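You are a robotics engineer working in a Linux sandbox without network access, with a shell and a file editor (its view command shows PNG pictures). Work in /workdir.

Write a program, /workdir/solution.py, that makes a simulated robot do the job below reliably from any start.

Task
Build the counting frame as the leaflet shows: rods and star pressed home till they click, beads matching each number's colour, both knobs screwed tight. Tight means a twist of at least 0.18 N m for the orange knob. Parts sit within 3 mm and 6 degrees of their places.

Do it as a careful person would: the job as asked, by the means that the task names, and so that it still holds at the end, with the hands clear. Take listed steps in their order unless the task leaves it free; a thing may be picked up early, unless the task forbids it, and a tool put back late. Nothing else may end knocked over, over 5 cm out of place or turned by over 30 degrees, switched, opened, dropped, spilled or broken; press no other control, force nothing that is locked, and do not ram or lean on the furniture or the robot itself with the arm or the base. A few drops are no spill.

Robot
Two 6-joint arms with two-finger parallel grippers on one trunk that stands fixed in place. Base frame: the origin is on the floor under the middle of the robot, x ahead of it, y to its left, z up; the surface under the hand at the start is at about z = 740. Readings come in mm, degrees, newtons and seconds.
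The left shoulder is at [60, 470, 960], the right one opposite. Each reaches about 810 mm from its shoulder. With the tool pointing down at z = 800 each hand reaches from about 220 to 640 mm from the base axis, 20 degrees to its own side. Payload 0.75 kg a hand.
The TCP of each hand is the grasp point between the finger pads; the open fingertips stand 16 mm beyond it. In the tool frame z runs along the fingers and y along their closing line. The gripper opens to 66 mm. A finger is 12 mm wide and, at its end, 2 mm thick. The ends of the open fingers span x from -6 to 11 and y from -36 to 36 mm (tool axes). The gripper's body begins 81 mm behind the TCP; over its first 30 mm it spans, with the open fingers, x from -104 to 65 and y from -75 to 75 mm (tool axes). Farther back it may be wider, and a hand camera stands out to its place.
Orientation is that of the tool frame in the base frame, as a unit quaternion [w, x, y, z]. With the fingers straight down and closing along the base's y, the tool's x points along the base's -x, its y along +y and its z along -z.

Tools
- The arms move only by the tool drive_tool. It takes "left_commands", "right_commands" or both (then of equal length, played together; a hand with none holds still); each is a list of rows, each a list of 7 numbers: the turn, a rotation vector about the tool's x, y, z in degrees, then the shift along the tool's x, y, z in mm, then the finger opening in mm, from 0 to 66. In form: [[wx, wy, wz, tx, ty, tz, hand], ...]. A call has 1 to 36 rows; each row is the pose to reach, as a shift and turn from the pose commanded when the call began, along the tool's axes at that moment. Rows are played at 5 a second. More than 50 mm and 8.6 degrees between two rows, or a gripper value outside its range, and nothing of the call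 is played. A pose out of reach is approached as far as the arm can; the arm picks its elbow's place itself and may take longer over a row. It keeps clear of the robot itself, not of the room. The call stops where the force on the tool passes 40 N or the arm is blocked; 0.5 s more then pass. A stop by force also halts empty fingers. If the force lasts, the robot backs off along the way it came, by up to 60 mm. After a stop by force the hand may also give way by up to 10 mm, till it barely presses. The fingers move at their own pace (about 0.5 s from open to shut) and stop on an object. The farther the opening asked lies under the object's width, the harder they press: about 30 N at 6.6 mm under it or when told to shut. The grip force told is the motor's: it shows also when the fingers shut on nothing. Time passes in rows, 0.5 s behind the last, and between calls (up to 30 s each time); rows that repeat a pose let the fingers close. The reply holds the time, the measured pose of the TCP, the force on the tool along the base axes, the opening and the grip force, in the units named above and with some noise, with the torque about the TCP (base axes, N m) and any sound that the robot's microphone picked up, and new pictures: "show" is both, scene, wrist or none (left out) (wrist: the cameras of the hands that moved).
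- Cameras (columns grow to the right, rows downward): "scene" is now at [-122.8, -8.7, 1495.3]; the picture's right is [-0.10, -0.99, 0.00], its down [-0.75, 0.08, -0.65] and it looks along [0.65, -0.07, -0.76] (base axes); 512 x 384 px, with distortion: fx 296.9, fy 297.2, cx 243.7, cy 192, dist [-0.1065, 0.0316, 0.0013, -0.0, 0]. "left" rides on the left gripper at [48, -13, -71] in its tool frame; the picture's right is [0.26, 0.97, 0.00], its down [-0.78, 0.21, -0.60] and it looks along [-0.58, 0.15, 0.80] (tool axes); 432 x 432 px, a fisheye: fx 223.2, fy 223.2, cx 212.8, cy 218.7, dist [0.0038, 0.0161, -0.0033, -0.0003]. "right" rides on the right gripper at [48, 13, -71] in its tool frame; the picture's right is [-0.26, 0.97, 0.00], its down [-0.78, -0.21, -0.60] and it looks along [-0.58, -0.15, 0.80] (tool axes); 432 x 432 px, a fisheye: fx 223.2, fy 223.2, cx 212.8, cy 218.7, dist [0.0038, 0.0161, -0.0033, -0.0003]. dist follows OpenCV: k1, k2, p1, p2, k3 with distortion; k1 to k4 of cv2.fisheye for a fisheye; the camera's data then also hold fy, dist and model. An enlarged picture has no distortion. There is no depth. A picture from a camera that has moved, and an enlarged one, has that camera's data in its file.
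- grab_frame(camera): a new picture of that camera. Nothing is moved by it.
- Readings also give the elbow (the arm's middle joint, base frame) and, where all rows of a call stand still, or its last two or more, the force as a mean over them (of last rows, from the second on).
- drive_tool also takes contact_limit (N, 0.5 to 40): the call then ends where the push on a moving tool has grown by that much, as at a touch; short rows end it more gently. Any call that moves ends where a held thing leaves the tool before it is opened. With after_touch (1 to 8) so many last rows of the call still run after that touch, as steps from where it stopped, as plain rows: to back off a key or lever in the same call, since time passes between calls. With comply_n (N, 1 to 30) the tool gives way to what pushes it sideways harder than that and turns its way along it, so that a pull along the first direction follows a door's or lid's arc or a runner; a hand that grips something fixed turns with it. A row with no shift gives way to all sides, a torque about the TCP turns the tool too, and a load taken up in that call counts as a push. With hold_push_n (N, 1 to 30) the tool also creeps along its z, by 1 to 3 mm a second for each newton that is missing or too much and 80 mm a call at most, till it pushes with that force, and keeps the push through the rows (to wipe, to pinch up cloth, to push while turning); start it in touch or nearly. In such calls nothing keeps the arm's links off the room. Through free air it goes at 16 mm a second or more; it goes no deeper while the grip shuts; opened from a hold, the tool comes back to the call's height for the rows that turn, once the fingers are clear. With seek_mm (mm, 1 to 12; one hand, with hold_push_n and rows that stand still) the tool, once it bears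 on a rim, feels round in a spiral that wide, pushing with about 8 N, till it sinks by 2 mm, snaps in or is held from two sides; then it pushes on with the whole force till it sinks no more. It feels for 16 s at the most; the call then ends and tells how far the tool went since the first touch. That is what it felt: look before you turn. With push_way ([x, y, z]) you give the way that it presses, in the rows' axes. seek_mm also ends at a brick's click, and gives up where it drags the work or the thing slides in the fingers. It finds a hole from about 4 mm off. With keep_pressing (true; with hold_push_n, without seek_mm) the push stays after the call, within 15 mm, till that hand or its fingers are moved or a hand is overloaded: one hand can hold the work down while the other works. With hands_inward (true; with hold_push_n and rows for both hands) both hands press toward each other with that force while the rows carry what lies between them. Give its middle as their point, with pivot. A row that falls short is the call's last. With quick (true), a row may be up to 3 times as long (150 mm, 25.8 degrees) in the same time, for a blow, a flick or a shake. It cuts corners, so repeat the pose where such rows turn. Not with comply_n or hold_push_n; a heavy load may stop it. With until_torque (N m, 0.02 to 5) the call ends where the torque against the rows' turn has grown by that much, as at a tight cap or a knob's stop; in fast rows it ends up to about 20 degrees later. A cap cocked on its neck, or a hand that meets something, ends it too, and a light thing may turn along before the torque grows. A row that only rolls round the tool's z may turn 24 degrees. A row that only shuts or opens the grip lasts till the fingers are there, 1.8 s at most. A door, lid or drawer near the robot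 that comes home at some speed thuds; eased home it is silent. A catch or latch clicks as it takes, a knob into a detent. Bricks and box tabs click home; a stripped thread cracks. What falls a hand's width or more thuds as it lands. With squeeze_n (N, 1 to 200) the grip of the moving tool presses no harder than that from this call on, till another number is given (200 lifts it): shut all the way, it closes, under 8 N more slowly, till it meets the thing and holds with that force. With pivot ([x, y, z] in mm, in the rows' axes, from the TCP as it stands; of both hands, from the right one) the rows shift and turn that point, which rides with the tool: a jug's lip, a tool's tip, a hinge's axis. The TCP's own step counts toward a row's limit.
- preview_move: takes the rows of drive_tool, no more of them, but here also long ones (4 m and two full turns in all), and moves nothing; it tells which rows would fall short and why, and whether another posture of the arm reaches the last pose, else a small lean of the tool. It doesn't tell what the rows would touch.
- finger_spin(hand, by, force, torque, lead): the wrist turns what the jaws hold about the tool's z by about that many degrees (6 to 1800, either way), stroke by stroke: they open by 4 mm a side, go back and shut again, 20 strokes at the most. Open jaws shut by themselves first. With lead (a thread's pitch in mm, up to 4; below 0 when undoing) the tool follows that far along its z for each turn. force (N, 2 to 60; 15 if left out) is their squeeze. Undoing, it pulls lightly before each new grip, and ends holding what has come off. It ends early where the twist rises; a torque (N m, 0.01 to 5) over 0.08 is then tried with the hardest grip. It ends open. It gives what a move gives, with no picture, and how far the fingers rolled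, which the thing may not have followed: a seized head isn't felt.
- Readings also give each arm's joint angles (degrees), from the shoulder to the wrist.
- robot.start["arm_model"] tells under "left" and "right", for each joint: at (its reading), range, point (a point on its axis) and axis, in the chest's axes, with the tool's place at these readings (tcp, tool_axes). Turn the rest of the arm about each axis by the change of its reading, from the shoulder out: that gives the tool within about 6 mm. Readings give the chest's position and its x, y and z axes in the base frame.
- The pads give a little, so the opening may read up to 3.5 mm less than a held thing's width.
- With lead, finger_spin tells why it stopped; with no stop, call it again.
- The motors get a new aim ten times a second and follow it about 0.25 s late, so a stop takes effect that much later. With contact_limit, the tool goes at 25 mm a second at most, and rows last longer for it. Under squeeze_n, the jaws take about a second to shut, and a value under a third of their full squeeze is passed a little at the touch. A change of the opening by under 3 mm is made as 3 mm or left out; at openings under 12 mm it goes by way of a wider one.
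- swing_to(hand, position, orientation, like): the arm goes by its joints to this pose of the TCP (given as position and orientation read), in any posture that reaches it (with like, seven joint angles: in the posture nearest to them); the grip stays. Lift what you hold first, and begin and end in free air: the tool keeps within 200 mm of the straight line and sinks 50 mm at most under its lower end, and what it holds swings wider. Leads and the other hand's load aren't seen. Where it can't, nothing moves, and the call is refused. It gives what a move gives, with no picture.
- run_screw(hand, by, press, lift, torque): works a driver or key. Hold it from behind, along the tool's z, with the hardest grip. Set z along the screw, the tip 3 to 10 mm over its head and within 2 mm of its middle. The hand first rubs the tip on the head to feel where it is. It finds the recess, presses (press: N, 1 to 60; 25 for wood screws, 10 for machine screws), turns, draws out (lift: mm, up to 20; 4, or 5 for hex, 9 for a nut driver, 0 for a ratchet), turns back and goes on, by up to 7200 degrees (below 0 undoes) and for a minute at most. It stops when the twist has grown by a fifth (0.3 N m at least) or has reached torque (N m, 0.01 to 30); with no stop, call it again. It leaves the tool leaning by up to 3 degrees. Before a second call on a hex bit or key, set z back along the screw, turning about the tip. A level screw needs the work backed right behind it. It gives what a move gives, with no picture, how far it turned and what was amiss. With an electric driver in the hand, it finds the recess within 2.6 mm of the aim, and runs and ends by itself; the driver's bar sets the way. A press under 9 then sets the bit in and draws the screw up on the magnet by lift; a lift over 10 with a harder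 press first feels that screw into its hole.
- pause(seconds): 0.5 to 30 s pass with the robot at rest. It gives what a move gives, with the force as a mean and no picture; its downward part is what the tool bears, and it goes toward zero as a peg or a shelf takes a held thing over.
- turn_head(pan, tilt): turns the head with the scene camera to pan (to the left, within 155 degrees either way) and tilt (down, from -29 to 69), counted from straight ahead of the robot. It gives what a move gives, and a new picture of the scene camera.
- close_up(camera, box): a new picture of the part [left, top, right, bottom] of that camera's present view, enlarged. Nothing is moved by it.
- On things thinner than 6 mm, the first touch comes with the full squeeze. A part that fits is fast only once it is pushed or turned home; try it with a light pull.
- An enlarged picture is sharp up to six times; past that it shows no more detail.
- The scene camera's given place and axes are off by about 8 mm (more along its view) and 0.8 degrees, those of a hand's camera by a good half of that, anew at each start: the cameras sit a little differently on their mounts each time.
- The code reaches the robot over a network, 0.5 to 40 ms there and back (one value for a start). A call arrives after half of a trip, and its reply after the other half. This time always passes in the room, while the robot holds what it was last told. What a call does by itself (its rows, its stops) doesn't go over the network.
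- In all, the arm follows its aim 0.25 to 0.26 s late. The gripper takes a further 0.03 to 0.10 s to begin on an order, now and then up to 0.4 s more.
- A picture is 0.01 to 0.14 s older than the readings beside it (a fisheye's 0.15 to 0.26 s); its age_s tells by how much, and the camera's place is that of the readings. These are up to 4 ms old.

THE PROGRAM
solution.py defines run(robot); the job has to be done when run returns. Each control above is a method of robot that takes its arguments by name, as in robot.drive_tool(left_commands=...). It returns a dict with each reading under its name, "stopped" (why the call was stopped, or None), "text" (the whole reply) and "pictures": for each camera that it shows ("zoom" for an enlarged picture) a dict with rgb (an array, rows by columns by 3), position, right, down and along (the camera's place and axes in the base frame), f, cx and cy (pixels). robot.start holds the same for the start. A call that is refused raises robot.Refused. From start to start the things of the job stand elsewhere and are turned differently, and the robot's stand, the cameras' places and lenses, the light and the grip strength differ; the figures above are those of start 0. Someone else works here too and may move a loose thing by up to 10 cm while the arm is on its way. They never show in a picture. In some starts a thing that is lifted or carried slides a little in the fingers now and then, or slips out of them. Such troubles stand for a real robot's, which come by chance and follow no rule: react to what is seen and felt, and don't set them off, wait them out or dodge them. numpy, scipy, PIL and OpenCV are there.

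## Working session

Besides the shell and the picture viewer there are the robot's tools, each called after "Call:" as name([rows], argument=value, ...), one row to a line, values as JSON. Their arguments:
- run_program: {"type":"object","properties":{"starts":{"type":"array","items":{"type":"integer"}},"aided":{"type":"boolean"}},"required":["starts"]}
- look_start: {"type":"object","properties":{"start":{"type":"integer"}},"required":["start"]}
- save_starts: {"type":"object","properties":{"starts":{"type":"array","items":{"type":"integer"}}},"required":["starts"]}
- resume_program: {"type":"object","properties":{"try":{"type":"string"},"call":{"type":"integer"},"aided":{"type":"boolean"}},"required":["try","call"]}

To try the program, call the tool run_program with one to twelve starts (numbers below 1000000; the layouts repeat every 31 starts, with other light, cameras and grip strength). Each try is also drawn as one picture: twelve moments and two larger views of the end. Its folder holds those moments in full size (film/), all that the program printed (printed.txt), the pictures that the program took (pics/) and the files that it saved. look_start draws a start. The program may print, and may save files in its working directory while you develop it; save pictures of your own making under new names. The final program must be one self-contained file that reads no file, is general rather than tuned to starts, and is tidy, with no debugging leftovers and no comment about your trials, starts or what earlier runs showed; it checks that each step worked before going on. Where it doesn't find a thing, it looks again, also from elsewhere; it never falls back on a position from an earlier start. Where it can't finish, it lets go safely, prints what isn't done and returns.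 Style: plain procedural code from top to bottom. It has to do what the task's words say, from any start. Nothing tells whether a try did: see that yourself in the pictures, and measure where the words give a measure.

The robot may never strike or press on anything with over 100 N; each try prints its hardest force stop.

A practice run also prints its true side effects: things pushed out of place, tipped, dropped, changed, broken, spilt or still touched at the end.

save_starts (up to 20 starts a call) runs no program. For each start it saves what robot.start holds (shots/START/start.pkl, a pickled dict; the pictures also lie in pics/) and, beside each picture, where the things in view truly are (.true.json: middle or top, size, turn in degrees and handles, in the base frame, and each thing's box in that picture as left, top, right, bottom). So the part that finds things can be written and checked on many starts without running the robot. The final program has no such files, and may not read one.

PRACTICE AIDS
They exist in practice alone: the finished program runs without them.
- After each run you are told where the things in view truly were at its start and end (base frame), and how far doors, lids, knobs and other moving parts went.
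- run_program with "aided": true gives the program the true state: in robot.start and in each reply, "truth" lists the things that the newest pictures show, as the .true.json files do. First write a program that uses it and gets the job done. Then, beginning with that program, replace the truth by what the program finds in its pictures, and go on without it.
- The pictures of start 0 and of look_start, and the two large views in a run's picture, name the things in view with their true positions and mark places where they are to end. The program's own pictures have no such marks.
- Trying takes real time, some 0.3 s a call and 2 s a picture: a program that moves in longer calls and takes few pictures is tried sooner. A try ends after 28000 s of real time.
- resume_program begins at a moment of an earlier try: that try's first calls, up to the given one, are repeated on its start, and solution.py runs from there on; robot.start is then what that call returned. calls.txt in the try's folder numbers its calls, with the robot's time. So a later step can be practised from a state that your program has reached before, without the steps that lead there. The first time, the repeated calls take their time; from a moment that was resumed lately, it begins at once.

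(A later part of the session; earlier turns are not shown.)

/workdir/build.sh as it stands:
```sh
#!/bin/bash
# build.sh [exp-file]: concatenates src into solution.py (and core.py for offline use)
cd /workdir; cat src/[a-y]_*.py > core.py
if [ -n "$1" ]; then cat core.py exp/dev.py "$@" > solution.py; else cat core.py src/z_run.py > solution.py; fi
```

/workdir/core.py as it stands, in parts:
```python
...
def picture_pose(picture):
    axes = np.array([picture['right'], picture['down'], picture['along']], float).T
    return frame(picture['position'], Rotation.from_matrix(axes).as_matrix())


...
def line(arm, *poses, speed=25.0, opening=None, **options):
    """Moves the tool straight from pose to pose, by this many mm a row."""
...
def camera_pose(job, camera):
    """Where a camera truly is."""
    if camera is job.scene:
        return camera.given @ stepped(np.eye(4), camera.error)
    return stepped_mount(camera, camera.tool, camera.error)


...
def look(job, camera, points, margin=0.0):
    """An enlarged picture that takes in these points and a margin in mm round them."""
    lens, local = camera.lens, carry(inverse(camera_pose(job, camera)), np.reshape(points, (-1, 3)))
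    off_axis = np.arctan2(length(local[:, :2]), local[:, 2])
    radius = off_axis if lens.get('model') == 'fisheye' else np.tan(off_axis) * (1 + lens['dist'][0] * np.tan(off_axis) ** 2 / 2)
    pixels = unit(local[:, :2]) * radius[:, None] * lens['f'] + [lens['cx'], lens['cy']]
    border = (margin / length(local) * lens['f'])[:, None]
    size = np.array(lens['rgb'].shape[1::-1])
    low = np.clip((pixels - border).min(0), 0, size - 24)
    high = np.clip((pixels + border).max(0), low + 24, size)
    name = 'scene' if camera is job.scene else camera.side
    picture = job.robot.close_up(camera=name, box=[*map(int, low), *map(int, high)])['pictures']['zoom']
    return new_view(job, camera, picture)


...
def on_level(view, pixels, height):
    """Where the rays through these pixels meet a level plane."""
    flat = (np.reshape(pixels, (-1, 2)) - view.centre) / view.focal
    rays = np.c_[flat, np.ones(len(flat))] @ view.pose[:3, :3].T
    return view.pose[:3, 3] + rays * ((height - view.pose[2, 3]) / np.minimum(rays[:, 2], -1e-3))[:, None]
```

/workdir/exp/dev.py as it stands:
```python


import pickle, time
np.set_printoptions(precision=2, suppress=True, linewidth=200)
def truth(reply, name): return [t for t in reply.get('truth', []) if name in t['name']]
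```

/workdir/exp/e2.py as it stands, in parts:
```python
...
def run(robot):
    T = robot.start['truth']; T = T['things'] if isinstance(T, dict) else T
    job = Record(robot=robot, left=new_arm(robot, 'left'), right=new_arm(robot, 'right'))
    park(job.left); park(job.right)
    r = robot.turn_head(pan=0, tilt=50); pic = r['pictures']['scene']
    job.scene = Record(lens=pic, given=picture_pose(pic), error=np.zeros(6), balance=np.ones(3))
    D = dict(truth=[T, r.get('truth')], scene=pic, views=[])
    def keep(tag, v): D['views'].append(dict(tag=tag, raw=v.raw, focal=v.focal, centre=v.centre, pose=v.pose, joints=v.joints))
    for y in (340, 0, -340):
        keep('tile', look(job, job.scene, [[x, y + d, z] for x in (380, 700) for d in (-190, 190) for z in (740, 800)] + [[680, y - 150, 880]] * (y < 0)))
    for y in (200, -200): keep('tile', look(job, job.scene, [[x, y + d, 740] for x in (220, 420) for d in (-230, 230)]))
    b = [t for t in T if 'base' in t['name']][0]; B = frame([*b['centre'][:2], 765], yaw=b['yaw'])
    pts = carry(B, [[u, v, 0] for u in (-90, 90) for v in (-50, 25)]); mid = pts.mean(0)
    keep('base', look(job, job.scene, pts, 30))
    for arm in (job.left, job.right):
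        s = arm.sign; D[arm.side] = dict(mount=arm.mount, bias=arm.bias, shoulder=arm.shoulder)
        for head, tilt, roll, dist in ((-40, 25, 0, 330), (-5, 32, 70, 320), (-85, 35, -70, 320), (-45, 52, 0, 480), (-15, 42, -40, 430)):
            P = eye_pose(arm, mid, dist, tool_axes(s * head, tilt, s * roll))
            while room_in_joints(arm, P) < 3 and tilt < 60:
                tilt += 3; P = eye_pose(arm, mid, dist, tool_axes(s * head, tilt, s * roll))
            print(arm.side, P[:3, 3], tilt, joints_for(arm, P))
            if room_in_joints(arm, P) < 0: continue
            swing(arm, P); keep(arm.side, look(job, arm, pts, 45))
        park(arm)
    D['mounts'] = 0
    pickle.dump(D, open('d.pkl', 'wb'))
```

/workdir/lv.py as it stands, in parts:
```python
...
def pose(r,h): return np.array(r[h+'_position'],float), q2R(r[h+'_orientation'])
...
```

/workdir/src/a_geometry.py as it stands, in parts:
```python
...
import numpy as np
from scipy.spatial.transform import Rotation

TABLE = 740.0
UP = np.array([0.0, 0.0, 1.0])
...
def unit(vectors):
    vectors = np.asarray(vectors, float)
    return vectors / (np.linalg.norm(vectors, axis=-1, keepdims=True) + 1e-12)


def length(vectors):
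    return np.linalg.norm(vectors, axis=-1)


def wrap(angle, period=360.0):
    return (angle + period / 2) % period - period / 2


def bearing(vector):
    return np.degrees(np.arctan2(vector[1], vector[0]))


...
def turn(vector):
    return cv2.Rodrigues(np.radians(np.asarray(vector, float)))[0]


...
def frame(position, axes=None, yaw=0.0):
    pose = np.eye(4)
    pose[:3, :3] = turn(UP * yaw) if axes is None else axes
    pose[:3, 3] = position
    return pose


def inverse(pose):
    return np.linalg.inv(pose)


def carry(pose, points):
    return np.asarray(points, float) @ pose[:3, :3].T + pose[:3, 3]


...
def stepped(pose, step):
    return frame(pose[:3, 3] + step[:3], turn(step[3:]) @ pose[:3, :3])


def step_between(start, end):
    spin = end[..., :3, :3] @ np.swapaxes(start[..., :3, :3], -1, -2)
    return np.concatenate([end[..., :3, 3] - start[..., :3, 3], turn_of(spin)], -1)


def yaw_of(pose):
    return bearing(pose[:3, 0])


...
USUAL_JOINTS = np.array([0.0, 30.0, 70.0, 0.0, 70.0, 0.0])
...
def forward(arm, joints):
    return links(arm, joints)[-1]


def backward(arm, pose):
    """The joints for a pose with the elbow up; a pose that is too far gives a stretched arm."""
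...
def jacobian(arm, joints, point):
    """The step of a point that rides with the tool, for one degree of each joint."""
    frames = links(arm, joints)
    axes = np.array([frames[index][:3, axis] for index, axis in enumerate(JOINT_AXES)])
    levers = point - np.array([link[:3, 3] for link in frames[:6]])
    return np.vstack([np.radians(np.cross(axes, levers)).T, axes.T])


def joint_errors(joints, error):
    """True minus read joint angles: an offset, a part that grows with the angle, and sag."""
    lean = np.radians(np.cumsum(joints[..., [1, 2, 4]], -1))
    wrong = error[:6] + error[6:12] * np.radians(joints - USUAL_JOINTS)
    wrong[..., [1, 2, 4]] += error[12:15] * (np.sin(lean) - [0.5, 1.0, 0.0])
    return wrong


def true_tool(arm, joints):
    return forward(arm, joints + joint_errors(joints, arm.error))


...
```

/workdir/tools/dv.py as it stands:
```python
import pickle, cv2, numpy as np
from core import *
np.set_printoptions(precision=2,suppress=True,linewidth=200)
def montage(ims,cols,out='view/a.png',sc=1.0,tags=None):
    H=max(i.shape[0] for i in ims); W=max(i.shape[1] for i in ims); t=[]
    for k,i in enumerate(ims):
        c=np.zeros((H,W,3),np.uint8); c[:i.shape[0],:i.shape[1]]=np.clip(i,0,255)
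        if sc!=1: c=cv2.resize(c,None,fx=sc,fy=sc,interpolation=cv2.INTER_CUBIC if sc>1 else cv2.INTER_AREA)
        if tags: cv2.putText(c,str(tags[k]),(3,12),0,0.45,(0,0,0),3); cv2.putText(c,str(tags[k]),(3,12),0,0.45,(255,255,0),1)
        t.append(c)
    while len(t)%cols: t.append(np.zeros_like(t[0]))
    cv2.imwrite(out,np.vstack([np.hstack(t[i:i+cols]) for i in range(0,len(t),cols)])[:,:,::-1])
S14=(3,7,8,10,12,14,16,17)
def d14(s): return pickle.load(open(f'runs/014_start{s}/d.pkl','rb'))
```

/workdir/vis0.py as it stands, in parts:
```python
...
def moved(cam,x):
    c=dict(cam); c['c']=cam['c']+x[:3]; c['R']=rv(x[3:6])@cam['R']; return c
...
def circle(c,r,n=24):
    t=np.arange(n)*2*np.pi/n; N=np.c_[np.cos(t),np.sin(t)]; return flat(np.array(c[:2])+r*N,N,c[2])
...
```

View /workdir/view/a.png

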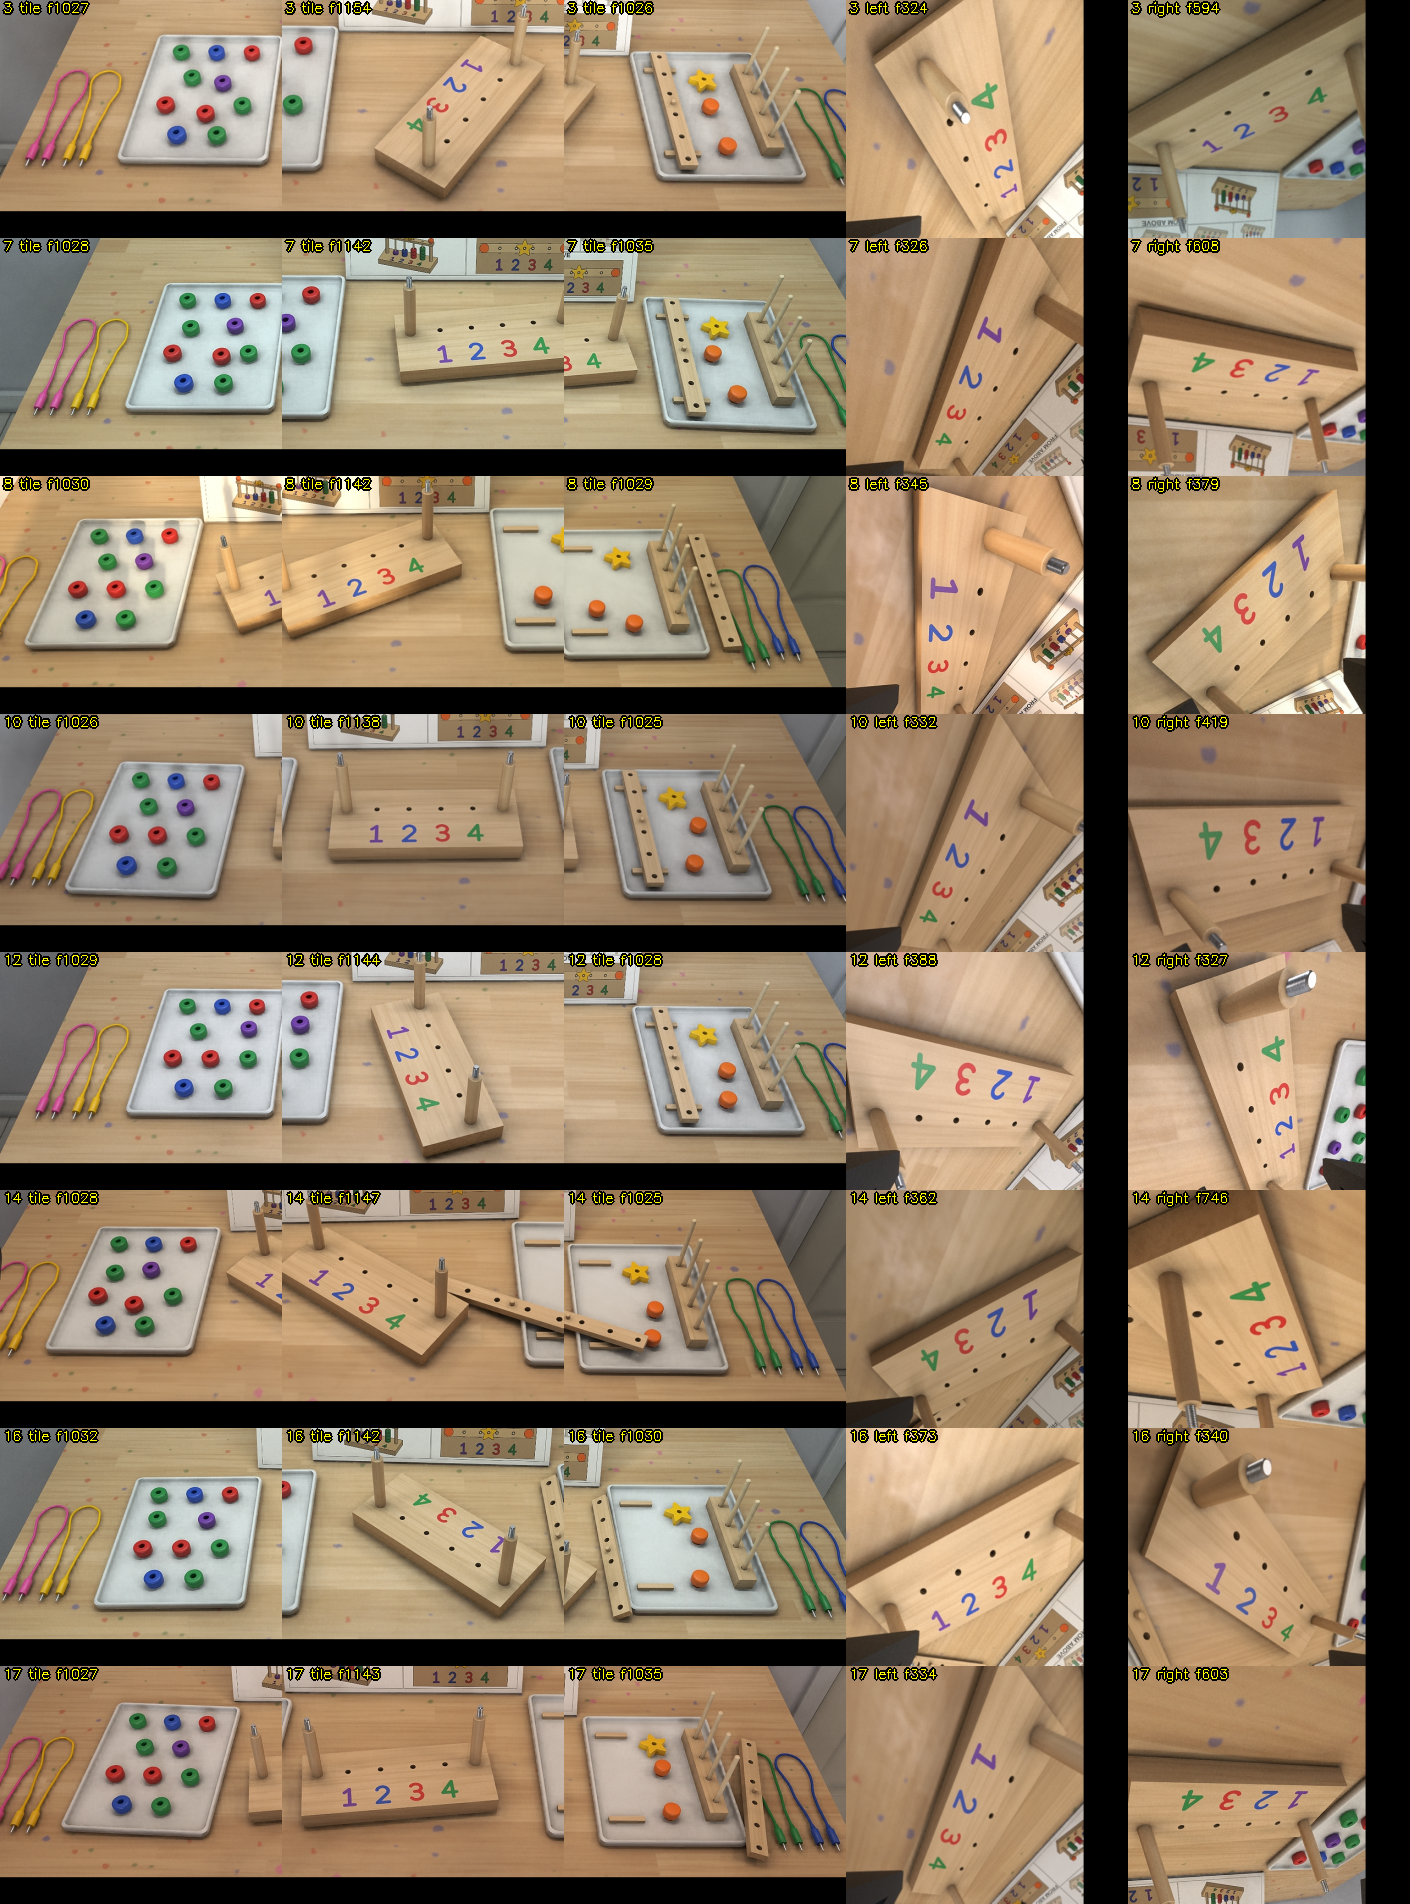

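```bash
cd /workdir; cat > src/c_vision.py <<'E'


# ---------------------------------------------------------------- pictures

WOOD_TINT = np.array([1.0, 0.78, 0.56])
PAINTS = {'purple': (256, 322, 0.28), 'blue': (195, 256, 0.33), 'red': (338, 370, 0.52), 'green': (80, 178, 0.27),
          'orange': (10, 29, 0.72), 'yellow': (36, 60, 0.68)}


def camera_pose(job, camera):
    """Where a camera truly is."""
    if camera is job.scene:
        return camera.given @ stepped(np.eye(4), camera.error)
    return camera.tool @ stepped(camera.mount, camera.error[15:])


def look(job, camera, points, margin=0.0):
    """An enlarged picture that takes in these points and a margin in mm round them."""
    lens, local = camera.lens, carry(inverse(camera_pose(job, camera)), np.reshape(points, (-1, 3)))
    radius = np.minimum(np.arctan2(length(local[:, :2]), local[:, 2]), 1.0)
    if lens.get('model') != 'fisheye':
        radius = np.tan(radius) * (1 + lens.get('dist', [0])[0] * np.tan(radius) ** 2 * 0.8)
    pixels = unit(local[:, :2]) * radius[:, None] * lens['f'] + [lens['cx'], lens['cy']]
    border = (margin / length(local) * lens['f'])[:, None]
    size = np.array(lens['rgb'].shape[1::-1])
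    low = np.clip((pixels - border).min(0), 0, size - 24)
    high = np.clip((pixels + border).max(0), low + 24, size)
    picture = job.robot.close_up(camera=camera.side, box=[*map(int, low), *map(int, high)])['pictures']['zoom']
    joints = None
    if camera is not job.scene:
        camera.joints = joints = backward(camera, picture_pose(picture) @ inverse(camera.mount))
        camera.tool = true_tool(camera, joints)
    return new_view(camera, picture['rgb'], picture['f'], [picture['cx'], picture['cy']], camera_pose(job, camera), joints)


def new_view(camera, rgb, focal, centre, pose, joints):
    image = cv2.GaussianBlur(rgb.astype(np.float32), (0, 0), 0.7)
    if camera.balance is None:
        camera.balance = colour_balance(image)
    return Record(camera=camera, image=image * camera.balance, focal=focal, centre=np.array(centre), pose=pose, joints=joints)


def colour_balance(image):
    """The gains that give the wood in a picture its usual tint."""
    hue, saturation, value = np.moveaxis(cv2.cvtColor(image / 255, cv2.COLOR_RGB2HSV), -1, 0)
    wood = image[(hue > 12) & (hue < 75) & (saturation > 0.15) & (value > 0.3) & (value < 0.98)]
    if len(wood) < 1000:
        return np.ones(3, np.float32)
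    gains = WOOD_TINT / np.median(wood / wood[:, :1], 0)
    return (gains / gains.mean()).astype(np.float32)


def painted(colours, paint):
    """Which of these colours are of this paint."""
    hue, saturation, value = np.moveaxis(cv2.cvtColor(np.ascontiguousarray(colours / 255), cv2.COLOR_RGB2HSV), -1, 0)
    low, high, least = PAINTS[paint]
    return ((hue - low) % 360 < high - low) & (saturation > least) & (saturation * value > (0.3 if least > 0.6 else 0.08))


def project(view, points):
    local = carry(inverse(view.pose), points)
    return local[..., :2] / np.maximum(local[..., 2:], 1.0) * view.focal + view.centre


def in_picture(view, pixels, border=2):
    return np.all((pixels > border) & (pixels < np.array(view.image.shape[1::-1]) - 1 - border), -1)


def sample(image, pixels):
    pixels = pixels.astype(np.float32)
    return cv2.remap(image, pixels[..., 0], pixels[..., 1], cv2.INTER_LINEAR, borderMode=cv2.BORDER_REPLICATE)


def on_level(view, pixels, height):
    """Where the rays through these pixels meet a level plane."""
    flat = (np.reshape(pixels, (-1, 2)) - view.centre) / view.focal
    rays = np.c_[flat, np.ones(len(flat))] @ view.pose[:3, :3].T
    return view.pose[:3, 3] + rays * ((height - view.pose[2, 3]) / np.minimum(rays[:, 2], -1e-3))[:, None]


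def patches(view, mask, height, least, most):
    """The middles, on a level plane, of the patches of a mask that show so many square mm to the camera."""
    _, _, stats, middles = cv2.connectedComponentsWithStats(mask.astype(np.uint8))
    places = on_level(view, middles[1:], height)
    local = carry(inverse(view.pose), places)
    area = stats[1:, 4] * (local[:, 2] / view.focal) ** 2 * local[:, 2] / length(local)
    return places[(area > least) & (area < most)]


# ---------------------------------------------------------------- fitting shapes to pictures
# A shape is a function of the eye's place in the thing's own frame. It gives the outlines seen from
# there as (points, tangents, kind), running counter-clockwise. The kind is a paint, 'hole' or 'wood'.

def ring(middle, radius, count=16):
    angles = np.arange(count) * 2 * np.pi / count
    spokes = np.c_[np.cos(angles), np.sin(angles), np.zeros(count)]
    return middle + radius * spokes, np.cross(UP, spokes)


def lathe(profile, middle=(0.0, 0.0, 0.0)):
    """Points on the body that a profile of (radius, height) sweeps out round an upright axis."""
    return np.vstack([ring(np.add(middle, UP * height), radius, 48)[0] for radius, height in profile])


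def silhouette(cloud, eye, count=60):
    """The outline of a convex body."""
    toward = unit(eye - cloud.mean(0))
    across = unit(np.cross(toward, [0.31, 0.57, 0.11]))
    flat = (cloud - eye) @ np.c_[across, np.cross(toward, across)] / ((eye - cloud) @ toward)[:, None] * 100
    order = cv2.convexHull(flat.astype(np.float32), returnPoints=False)[:, 0]
    order = np.append(order, order[0])
    run = np.append(0, np.cumsum(length(np.diff(flat[order], axis=0))))
    marks = (np.arange(count) + 0.5) * run[-1] / count
    side = np.searchsorted(run, marks) - 1
    sides = np.diff(cloud[order], axis=0)[side]
    return cloud[order][side] + sides * ((marks - run[side]) / np.diff(run)[side])[:, None], unit(sides)


def flanks(foot, radius, heights, eye):
    """The two straight outlines of an upright cylinder."""
    away = (eye - foot) * [1, 1, 0]
    near = min(radius / length(away), 1.0)
    sides = [foot + radius * (near * unit(away) + way * np.sqrt(1 - near ** 2) * np.cross(UP, unit(away))) for way in (1, -1)]
    points = np.vstack([side + np.outer(heights, UP) for side in sides])
    return points, np.repeat([UP, -UP], len(heights), 0)


def find_edges(view, points, tangents, kind, reach):
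    """Seeks the edge across each outline point. Gives the outward normals, how far out the edges lie,
    which were found, which are in the picture, and the size of a pixel there."""
    rays = points - view.pose[:3, 3]
    normals = unit(np.cross(rays, tangents))
    pixel = np.maximum(rays @ view.pose[:3, 2], 1.0) / view.focal
    stride = max(reach, 2.5 * np.median(pixel)) / 12
    gap = int(np.clip(np.ceil(1.2 * np.median(pixel) / stride), 1, 6))
    skirt = 2 * gap + 1
    offsets = np.arange(-12 - skirt, 13 + skirt) * stride
    across = points[:, None] + offsets[:, None] * normals[:, None]
    smear = tangents * np.maximum(pixel, 0.6 if kind == 'wood' else 0.0)[:, None]
    colours = sum(sample(view.image, project(view, across + way * smear[:, None])) for way in (-1, 0, 1)) / 3
    inner, outer = colours[:, :25], colours[:, -25:]
    rise = colours[:, skirt + gap:skirt + gap + 25] - colours[:, skirt - gap:skirt - gap + 25]
    strength = length(rise)
    if kind in PAINTS:
        fitting = painted(inner, kind) & ~painted(outer, kind)
    elif kind == 'hole':
        fitting = inner.sum(-1) < 0.62 * outer.sum(-1)
    else:
        fitting = (inner.sum(-1) > 150) & (inner[..., 0] > 1.12 * inner[..., 2])
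    peak = (strength[:, 1:-1] >= strength[:, :-2]) & (strength[:, 1:-1] >= strength[:, 2:]) & fitting[:, 1:-1]
    score = np.sqrt(strength[:, 1:-1]) * peak * np.exp(-0.5 * (np.arange(-11, 12) / 11) ** 2)
    best, each = score.argmax(1) + 1, np.arange(len(points))
    before, top, after = (strength[each, best + way] for way in (-1, 0, 1))
    found = peak[each, best - 1] & (top > (5 if kind == 'wood' else 12))
    distance = (best - 12 + 0.5 * (before - after) / np.minimum(before - 2 * top + after, -1e-6)) * stride
    shown = in_picture(view, project(view, points), 4)
    return normals, np.where(found, distance, 0.0), found & shown, shown, pixel


def new_part(shape, pose, spread):
    """A thing to be fitted: its shape, its expected pose and how far it may be from that."""
    return Record(shape=shape, pose=pose, spread=np.array(spread, float), support=0.0, count=0)


def gather_edges(view, part, reach):
    """Points on the edges found for a part, with their normals and weights, and how many were sought."""
    rows, sought = [], 0
    for points, tangents, kind in part.shape(carry(inverse(part.pose), view.pose[:3, 3])):
        points = carry(part.pose, points)
        normals, distance, found, shown, pixel = find_edges(view, points, tangents @ part.pose[:3, :3].T, kind, reach)
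        noise = np.hypot(0.12, 0.4 * pixel) * (1.5 if kind == 'wood' else 1.0)
        rows.append(np.c_[points, normals, distance, noise][found])
        sought += shown.sum()
    return np.vstack(rows), sought


def fit(views, part, reaches=(4.0, 2.0, 1.0)):
    """Moves a part till its outlines lie on the edges in the views, and notes how well they do."""
    expected, prior = part.pose, np.diag(part.spread ** -2.0)
    for reach in reaches:
        gathered = [gather_edges(view, part, reach) for view in views]
        edges = np.vstack([rows for rows, _ in gathered])
        normals, distance, noise = edges[:, 3:6], edges[:, 6], edges[:, 7]
        slopes = np.c_[normals, np.radians(np.cross(edges[:, :3] - part.pose[:3, 3], normals))]
        pull, step = prior @ step_between(part.pose, expected), np.zeros(6)
        for tolerance in np.geomspace(reach, reach / 8, 6):
            weights = 1 / (1 + ((distance - slopes @ step) / np.maximum(tolerance, 1.5 * noise)) ** 2) ** 2 / (2 * noise) ** 2
            part.certainty = slopes.T @ (slopes * weights[:, None])
            step = np.linalg.solve(part.certainty + prior, slopes.T @ (weights * distance) + pull)
        part.pose = stepped(part.pose, step)
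    part.count = int(np.sum(np.abs(distance - slopes @ step) < 2.5 * noise))
    part.support = part.count / max(sum(sought for _, sought in gathered), 1)
    return part
E
cat > src/d_base.py <<'E'


# ---------------------------------------------------------------- the base
# Its frame lies in the middle of its top, with x from digit 1 to digit 4 and y toward the back.

BASE_HEIGHT, BASE_HALF = 25.0, np.array([145.0, 60.0, 0.0])
COLOURS = ('purple', 'blue', 'red', 'green')
HOLES = np.array([[along, 18.0, 0.0] for along in (-75, -25, 25, 75)])
POSTS = np.array([[along, 18.0, 0.0] for along in (-122, 122)])
DIGIT_STROKES = (
    [[(-7, 8.9), (0.4, 14.9), (0.3, -15)], [(-7, -15), (7.7, -15)]],
    [[(-8.2, 9.5), (-6.2, 12.6), (-3.4, 14.3), (0.2, 15), (3.8, 14), (7, 11.3), (8.3, 7.4), (8.1, 4.1), (6.5, 1.2),
      (-9.1, -15), (8.4, -15.1)]],
    [[(-7.2, 11.4), (-4.6, 13.9), (0, 15), (3.6, 14.2), (7, 11.6), (8.2, 6.9), (6.7, 3.8), (4.3, 1.7), (0.9, 0.5), (-2.1, 0.6)],
     [(0.4, 0.7), (4.4, -0.4), (7.8, -3.4), (8.8, -8.4), (6.9, -12), (3.9, -14.3), (-1.1, -15.2), (-5.1, -13.9), (-7.9, -11.3)]],
    [[(4.6, -14.9), (4.7, 14.8), (-10.4, -6.2), (9.9, -6.2)]])


def distance_to_segments(points, starts, ends):
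    """The distance of each point from the nearest of these line segments."""
    spans, offsets = ends - starts, points[..., None, :] - starts
    share = np.clip(np.sum(offsets * spans, -1) / np.maximum(np.sum(spans * spans, -1), 1e-9), 0, 1)
    return length(offsets - share[..., None] * spans).min(-1)


def stroke_outline(strokes, middle, radius=2.69):
    """The outline of a digit that is drawn with a round pen."""
    starts = np.array([[*point, 0.0] for stroke in strokes for point in stroke[:-1]]) + middle
    ends = np.array([[*point, 0.0] for stroke in strokes for point in stroke[1:]]) + middle
    pieces = [ring(corner, radius, 7) for corner in np.unique(np.vstack([starts, ends]), axis=0)]
    for start, end in [*zip(starts, ends), *zip(ends, starts)]:
        count, way = max(round(length(end - start) / 2.5), 1), unit(end - start)
        points = start + np.outer((np.arange(count) + 0.5) / count, end - start) + radius * np.cross(way, UP)
        pieces.append((points, np.tile(way, (count, 1))))
    points, tangents = map(np.vstack, zip(*pieces))
    outside = distance_to_segments(points + 0.8 * np.cross(tangents, UP), starts, ends) > radius + 0.79
    return points[outside], tangents[outside]


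DIGITS = [(*stroke_outline(strokes, hole - [0, 50, 0]), colour) for strokes, hole, colour in zip(DIGIT_STROKES, HOLES, COLOURS)]
DIGIT_MIDDLES = np.array([points.mean(0) for points, _, _ in DIGITS])
BASE_FACE = np.array([[along, across, 0.0] for along in (-88, 88) for across in (-52, 25)])


def base_shape(empty_holes):
    holes = [(*map(np.vstack, zip(*[ring(hole, 4.18) for hole in HOLES[empty_holes]])), 'hole')] if empty_holes else []
    return lambda eye: DIGITS + holes


def base_guesses(view, height):
    """Poses of the base at which patches of the digits' paints stand in a row, the best first."""
    spots = [patches(view, painted(view.image, colour), height, 40, 520) for colour in COLOURS]
    guesses = []
    for first, second in itertools.combinations(range(4), 2):
        model = DIGIT_MIDDLES[second] - DIGIT_MIDDLES[first]
        for one, other in itertools.product(spots[first], spots[second]):
            scale = length(other - one) / length(model)
            if not 0.75 < scale < 1.33:
                continue
            axes = turn(UP * (bearing(other - one) - bearing(model)))
            places = one + scale * (DIGIT_MIDDLES - DIGIT_MIDDLES[first]) @ axes.T
            misses = np.array([min(length(found - place), default=99) for found, place in zip(spots, places)])
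            if np.sum(misses < 9) >= 3:
                middle = view.pose[:3, 3] + (places.mean(0) - view.pose[:3, 3]) / scale
                guesses.append((np.minimum(misses, 9).sum(), frame(middle - axes @ DIGIT_MIDDLES.mean(0), axes)))
    return [pose for _, pose in sorted(guesses, key=lambda guess: guess[0])]


def base_in_view(job, view, expected=None):
    """The base as fitted in a view, or None. It is sought where expected, then by its digits."""
    shape, best = base_shape(job.empty_holes), None
    guesses = base_guesses(view, job.table + BASE_HEIGHT)[:4]
    for guess in guesses if expected is None else [expected] + guesses:
        part = fit([view], new_part(shape, guess, [10, 10, 10, 4, 4, 4]), (6, 4, 3, 2, 1, 1))
        if part.support > 0.45 and part.count > 70 and (best is None or part.count > best.count):
            best = part
            if part.support > 0.7:
                break
    return best
E
./build.sh exp/e2.py; cat >> tools/dv.py <<'E'
def overlay(view,parts,sc=1):
    im=np.clip(view.image,0,255).astype(np.uint8)
    if sc!=1: im=cv2.resize(im,None,fx=sc,fy=sc,interpolation=cv2.INTER_CUBIC)
    for part in parts:
        if part is None: continue
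        for P,T,k in part.shape(carry(inverse(part.pose),view.pose[:3,3])):
            P=carry(part.pose,P); n,d,f,sh,px=find_edges(view,P,T@part.pose[:3,:3].T,k,1.0)
            for uv,g in zip((project(view,P)+.5)*sc-.5,f&(abs(d)<2.5*np.hypot(.12,.4*px))):
                if abs(uv).max()<3000: cv2.circle(im,tuple(np.round(uv*16).astype(int)),12,(0,255,255) if g else (255,0,255),-1,cv2.LINE_AA,4)
    return im
def job14(s):
    D=d14(s); job=Record(table=740.,empty_holes=[0,1,2,3],scene=Record(side='scene',balance=None,error=np.zeros(6),given=picture_pose(D['scene']),lens=D['scene']))
    for h in('left','right'): setattr(job,h,Record(side=h,balance=None,error=np.zeros(21),**D[h]))
    V=D['views']; V=[V[1],V[0]]+V[2:]
    views=[new_view(getattr(job,v['tag'] if v['tag'] in('left','right') else 'scene'),v['raw'],v['focal'],v['centre'],v['pose'],v['joints']) for v in V]
    T=D['truth'][0]+(D['truth'][1] or [])
    return job,views,T
def labels(view):
    im=np.clip(view.image*0.4,0,255).astype(np.uint8)
    for k,c in dict(purple=(200,0,255),blue=(0,80,255),red=(255,0,0),green=(0,255,0),orange=(255,140,0),yellow=(255,255,0)).items(): im[painted(view.image,k)]=c
    return im
E
python3 - <<'E'
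import sys,time; sys.path.insert(0,'tools')
from dv import *
ims=[];tags=[]
for s in S14:
    job,V,T=job14(s); out=[]; t=time.time()
    for i,v in enumerate(V):
        if i in(1,2,3,4): continue
        p=base_in_view(job,v); out.append('-' if p is None else f'{p.support:.2f}')
    print(s,job.scene.balance,job.left.balance,job.right.balance,out,round(time.time()-t,1))
    for v in (V[1],V[0],V[2],V[7],V[-2]): ims.append(labels(v))
montage(ims,5,sc=0.42)
E
```

```text
3 [1.06 1.   0.95] [1.06 0.99 0.94] [1.13 0.97 0.9 ] ['0.94', '0.94', '1.00', '0.97', '0.96', '0.83', '0.99', '1.00', '0.97', '0.79', '0.86'] 0.5
7 [1.14 0.97 0.89] [1.03 1.   0.97] [1.06 1.   0.93] ['1.00', '1.00', '1.00', '1.00', '1.00', '1.00', '1.00', '0.99', '1.00', '0.85', '1.00'] 0.5
8 [1.03 0.98 0.99] [1.03 1.01 0.95] [1.07 0.99 0.94] ['1.00', '1.00', '0.99', '0.99', '0.94', '0.98', '1.00', '1.00', '1.00', '1.00', '1.00'] 0.5
10 [1.07 1.   0.93] [1.04 1.01 0.96] [1.03 1.01 0.96] ['1.00', '1.00', '1.00', '1.00', '1.00', '1.00', '1.00', '1.00', '1.00', '1.00'] 0.5
12 [1.1  1.   0.89] [1.1  1.01 0.88] [1.1  1.02 0.89] ['1.00', '1.00', '1.00', '1.00', '1.00', '0.98', '1.00', '0.98', '1.00', '1.00'] 0.4
14 [1.02 1.   0.99] [1.06 0.99 0.94] [1.03 1.   0.97] ['1.00', '1.00', '1.00', '1.00', '1.00', '0.96', '0.99', '1.00', '0.95', '0.94', '0.98', '1.00'] 0.5
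16 [1.1  0.98 0.92] [1.08 1.   0.93] [1.03 1.   0.97] ['0.96', '0.97', '1.00', '1.00', '1.00', '0.98', '0.98', '0.93', '0.98', '0.97'] 0.4
17 [0.98 1.   1.01] [1.04 1.   0.96] [1.02 0.99 0.99] ['1.00', '1.00', '0.99', '0.99', '1.00', '0.95', '1.00', '1.00', '1.00', '1.00', '0.95', '1.00'] 0.5
```

View /workdir/view/a.png

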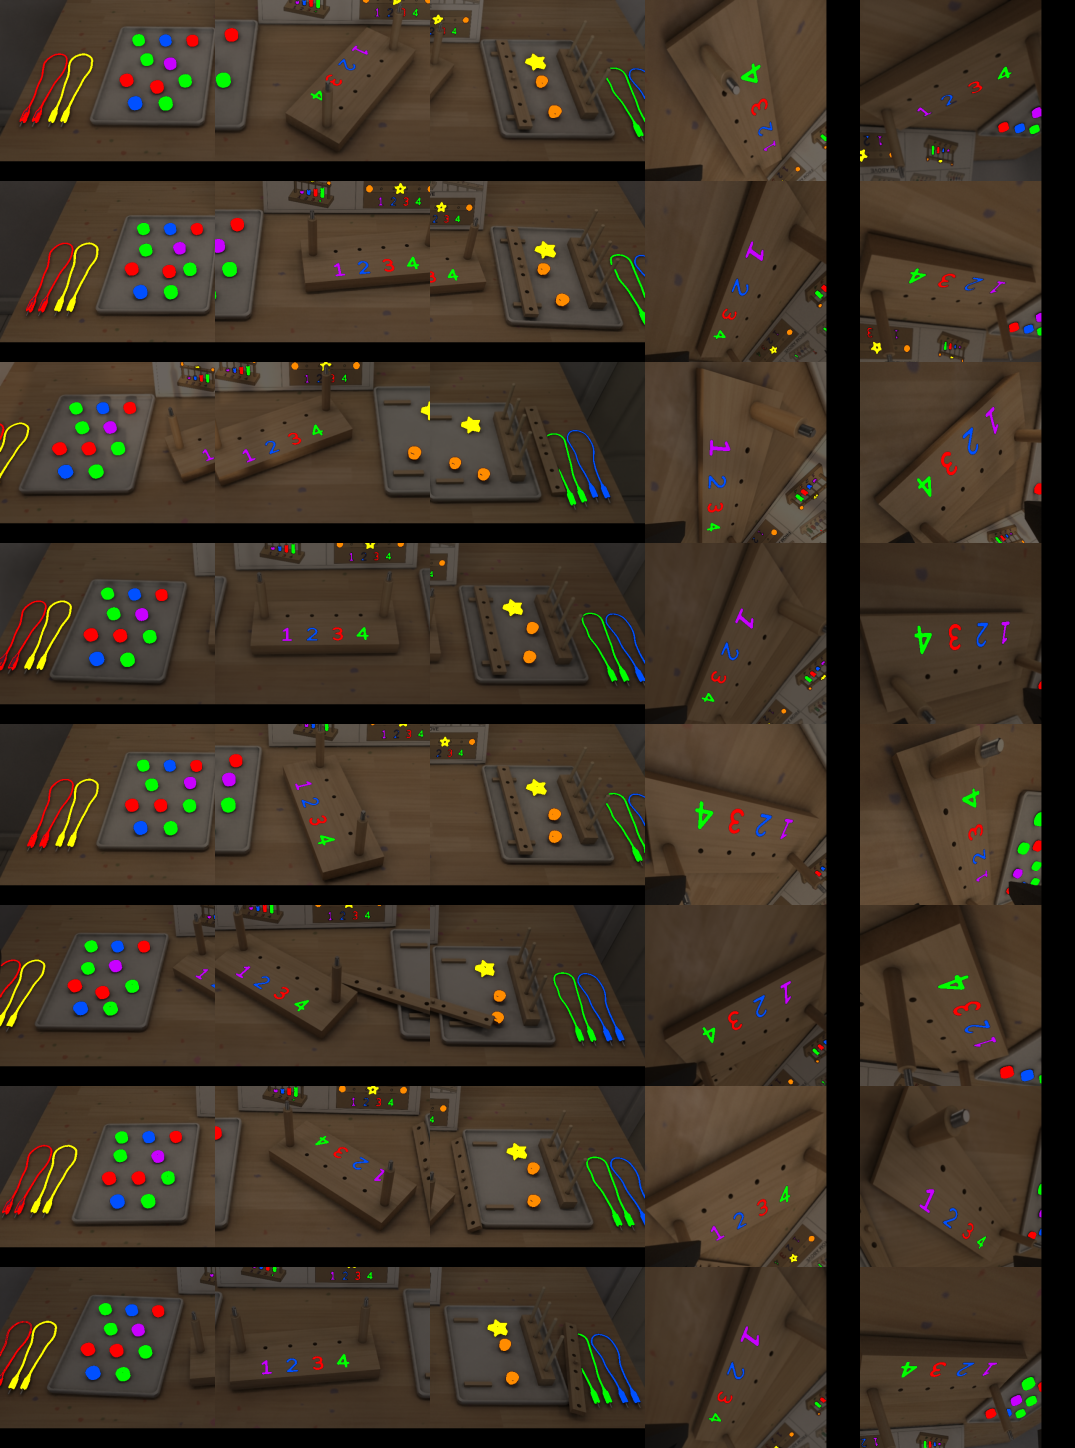

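```bash
cd /workdir; sed -i 's/WOOD_TINT = np.array(\[1.0, 0.78, 0.56\])/WOOD_TINT = np.array([1.0, 0.81, 0.60])/' src/c_vision.py
sed -i 's/^from scipy.spatial.transform import Rotation/from scipy.optimize import least_squares\nfrom scipy.spatial.transform import Rotation/' src/a_geometry.py
cat > src/e_calibration.py <<'E'


# ---------------------------------------------------------------- calibration
# Every view of the base tells where a camera truly was. From these follow the errors of the joints
# and of the cameras' mounts. A new placement begins whenever the base may have moved.

ARM_SPREAD = np.array([2.0] * 3 + [3.0] * 3 + [0.4] * 6 + [0.5] * 3 + [4.0, 4.0, 6.0, 0.35, 0.35, 0.35])
SCENE_SPREAD = np.array([8.0, 8.0, 16.0, 0.8, 0.8, 0.8])


def add_sighting(job, view, base):
    doubt = np.linalg.inv(base.certainty + 1e-3 * np.eye(6)) + np.diag([0.2] * 3 + [0.04] * 3) ** 2
    if view.joints is not None:
        slack = 0.07 * jacobian(view.camera, view.joints, base.pose[:3, 3])
        doubt += slack @ slack.T
    job.sightings.append(Record(camera=view.camera, joints=view.joints, seen=inverse(view.pose) @ base.pose,
                                weight=np.linalg.inv(np.linalg.cholesky(doubt)), placement=len(job.placements) - 1))


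def calibration_misfits(values, job):
    """How badly the sightings agree, given the cameras' errors, the table's height and the placements."""
    placements = np.array([frame([x, y, values[48] + BASE_HEIGHT], yaw=yaw) for x, y, yaw in values[49:].reshape(-1, 3)])
    misfits = []
    for camera, error in zip((job.left, job.right, job.scene), np.split(values[:48], [21, 42])):
        own = [sighting for sighting in job.sightings if sighting.camera is camera]
        if not own:
            continue
        if camera is job.scene:
            eyes = camera.given @ stepped(np.eye(4), error)
        else:
            joints = np.array([sighting.joints for sighting in own])
            eyes = forward(camera, joints + joint_errors(joints, error)) @ stepped(camera.mount, error[15:])
        steps = step_between(placements[[sighting.placement for sighting in own]], eyes @ np.array([sighting.seen for sighting in own]))
        misfit = np.einsum('nij,nj->ni', np.array([sighting.weight for sighting in own]), steps)
        misfits.append(misfit / (1 + np.sum(misfit ** 2, 1, keepdims=True) / 36) ** 0.25)
    prior = np.r_[values[:48] / np.r_[ARM_SPREAD, ARM_SPREAD, SCENE_SPREAD], (values[48] - TABLE) / 1.5]
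    return np.r_[np.vstack(misfits).ravel(), prior]


def calibrate(job):
    values = np.r_[job.left.error, job.right.error, job.scene.error, job.table, np.ravel(job.placements)]
    values = least_squares(calibration_misfits, values, args=(job,), method='lm', ftol=1e-4, x_scale=1.0, diff_step=None).x
    job.left.error, job.right.error, job.scene.error = np.split(values[:48], [21, 42])
    job.table, job.placements = values[48], list(values[49:].reshape(-1, 3))
    x, y, yaw = job.placements[-1]
    job.base = frame([x, y, job.table + BASE_HEIGHT], yaw=yaw)
    for arm in (job.left, job.right):
        arm.tool = true_tool(arm, arm.joints)
E
./build.sh exp/e2.py; python3 - <<'E'
import sys,time; sys.path.insert(0,'tools')
from dv import *
for s in S14:
    job,V,T=job14(s); job.sightings=[]; job.placements=[]; t=time.time()
    job.left.joints=job.right.joints=USUAL_JOINTS
    for v in V[5:]:
        p=base_in_view(job,v)
        if not job.placements: job.placements=[[*p.pose[:2,3],yaw_of(p.pose)]]
        add_sighting(job,v,p)
    calibrate(job); b=[x for x in T if 'base' in x['name']][0]
    x=np.r_[job.left.error, job.right.error, job.scene.error, job.table, np.ravel(job.placements)]
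    m=calibration_misfits(x,job)
    print(s,'base err',job.base[:2,3]-b['centre'][:2],round(wrap(yaw_of(job.base)-b['yaw']),2),'table',round(job.table,1),'rms',m[:-49].std().round(2),round(time.time()-t,1),'scene',job.scene.error)
    for a in(job.left,job.right): print('   ',a.error[:6],a.error[6:15],a.error[15:])
E
```

```text
3 base err [13.59  1.33] 0.19 table 745.3 rms 1.84 0.9 scene [ 0.   -1.57 17.43 -0.06  0.34 -0.25]
    [ 0.13  0.04 -1.95  0.37 -0.06  0.75] [-0.27  0.22  0.23 -1.89 -0.38 -0.82  0.28  0.02  0.81] [-1.09  4.18  7.74  0.39  0.62 -0.01]
    [-1.23 -0.8   0.05  3.07 -2.38 -1.22] [-0.19 -0.05 -0.28 -0.9  -0.23 -0.6  -0.04  0.07  0.66] [ 0.42 -4.67  7.3  -0.66 -0.34  0.01]
7 base err [ 5.9  -2.19] -0.33 table 745.2 rms 1.62 0.6 scene [-3.33 -3.77  9.07  0.36  0.11 -0.27]
    [-0.73 -0.06 -2.1   0.38 -0.01  0.8 ] [-0.36  0.05 -0.   -2.61  0.31 -1.08  0.03 -0.03  0.68] [ 2.27  3.72 15.76  0.16  0.27 -0.02]
    [-0.39  0.24 -1.15  0.48  1.09 -0.45] [-0.32  0.03 -0.05 -1.04  0.03 -0.77  0.03  0.07  0.46] [ 4.16 -2.18  1.44  0.32  0.09  0.02]
8 base err [5.38 2.38] 1.02 table 745.2 rms 2.33 0.7 scene [ 3.05 -1.33  3.61 -0.05  0.36  0.21]
    [-0.31  0.19 -1.4   2.75  3.38 -0.39] [-0.47 -0.12 -0.37 -2.06  0.09 -1.47 -0.17  0.08  0.43] [ 1.27  2.44  7.79  0.14 -0.03 -0.02]
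    [-0.04  0.05 -0.96  0.78 -0.65  6.15] [-0.2   0.11  0.34 -1.58 -0.21 -0.61  0.05 -0.01  0.72] [-0.98 -4.21  9.24 -0.16 -0.18  0.11]
10 base err [ 3.03 -6.57] -0.25 table 746.1 rms 2.13 0.7 scene [2.23 3.45 4.79 0.21 0.85 0.08]
    [-1.24  0.36 -2.65  2.5   1.81  0.3 ] [-0.41 -0.12  0.47 -2.72 -0.23 -1.69 -0.2   0.04  0.87] [ 3.34  1.27 11.51 -0.12  0.02 -0.01]
    [-0.61 -0.2  -0.64 -0.13  2.07 -0.41] [-0.24  0.08  0.21 -1.37 -0.39 -0.53  0.11  0.05  0.96] [ 1.86  1.83  2.59 -0.41 -0.13 -0.01]
12 base err [6.35 3.03] 0.25 table 743.4 rms 1.95 0.6 scene [ 0.79 -5.34 -5.19 -0.64 -0.18 -0.71]
    [ 0.31  0.48 -1.06  0.04  0.21 -0.08] [-0.41  0.18  0.12 -1.32 -0.36 -0.65  0.26  0.07  1.04] [-3.33  1.25 11.32 -0.17  0.4  -0.  ]
    [ 1.13  0.46 -1.76 -2.2   0.18  2.65] [-0.39  0.12  0.2  -1.74 -0.38 -0.99  0.16  0.03  0.9 ] [ 6.35 -5.64  8.98 -0.    0.67  0.08]
14 base err [ 2.9  -4.57] 0.03 table 744.5 rms 1.6 0.7 scene [-8.24  1.72 -3.46 -0.44 -0.34 -0.2 ]
    [ 0.15 -0.19 -0.53 -0.83  0.69 -2.58] [-0.11  0.07 -0.15 -1.19 -0.21 -0.76  0.21  0.05  0.7 ] [ 2.31  3.77  5.18  0.18 -0.32 -0.06]
    [ 0.91 -0.13 -0.76 -3.97  1.04  0.38] [-0.11  0.25  0.27 -1.71  0.18 -0.82  0.27 -0.21  0.94] [ 2.33  0.88  7.75 -0.85  0.44  0.  ]
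16 base err [ 1.13 -0.25] 0.24 table 744.3 rms 1.7 0.6 scene [ 0.44 -2.91 -2.17 -0.16 -0.04 -0.1 ]
    [-0.41  0.15 -1.43  1.23  2.49  0.5 ] [-0.32  0.2   0.18 -2.11 -0.3  -1.12  0.24  0.02  0.84] [ 1.13  0.11 11.39  0.15 -0.13  0.  ]
    [-0.54  0.12 -0.6   2.05  0.07  1.85] [-0.43  0.17 -0.07 -1.35 -0.28 -0.71  0.23  0.05  0.76] [ 2.51  3.89  4.05 -0.37  0.37  0.  ]
17 base err [11.12 -2.5 ] 0.21 table 744.2 rms 1.91 0.8 scene [-5.85 -6.88  5.22 -0.59  0.39 -0.15]
    [-0.24  0.01 -0.95  0.7  -1.27 -0.9 ] [-0.23 -0.01 -0.   -1.59 -0.26 -1.11 -0.01  0.14  0.87] [-1.06  2.86 -0.7   0.14 -0.07 -0.03]
    [-0.75 -0.11 -0.73  2.15 -1.36  3.3 ] [-0.44  0.18  0.3  -1.58  0.12 -0.9   0.21  0.03  0.5 ] [-1.4  -1.27  0.77 -0.85  0.25  0.05]
```

```bash
cd /workdir; python3 - <<'E'
import sys,time; sys.path.insert(0,'tools')
from dv import *
ims=[];tags=[]
for s in S14:
    job,V,T=job14(s)
    for v in V[6:]:
        p=base_in_view(job,v)
        eye=carry(inverse(p.pose),v.pose[:3,3])
        for post in POSTS:
            if in_picture(v,project(v,carry(p.pose,[post+[0,0,125],post+[0,0,-25]])),15).all() and p.support>.95:
                d=eye-post; el=np.degrees(np.arctan2(d[2]-110,length(d[:2])))
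                a=np.cross(UP,unit(d*[1,1,0])); u,z=np.meshgrid(np.arange(-16,16,.2),np.arange(135,-35,-.2))
                im=sample(v.image,project(v,carry(p.pose,post+u[...,None]*a+z[...,None]*UP)))
                im=np.clip(im,0,255).astype(np.uint8)
                for zz in range(-30,131,10): cv2.line(im,(0,int((135-zz)*5)),(14,int((135-zz)*5)),(0,0,255),1); cv2.putText(im,str(zz),(14,int((135-zz)*5)+4),0,.35,(0,0,255))
                for uu in(-9,9): im[::8,int((uu+16)*5)]=(0,255,0)
                ims.append((el,im,f'{el:.0f}'))
ims.sort(key=lambda x:x[0]); ims=ims[:9]
montage([x[1] for x in ims],9,tags=[x[2] for x in ims])
E
```

```text
(no output)
```

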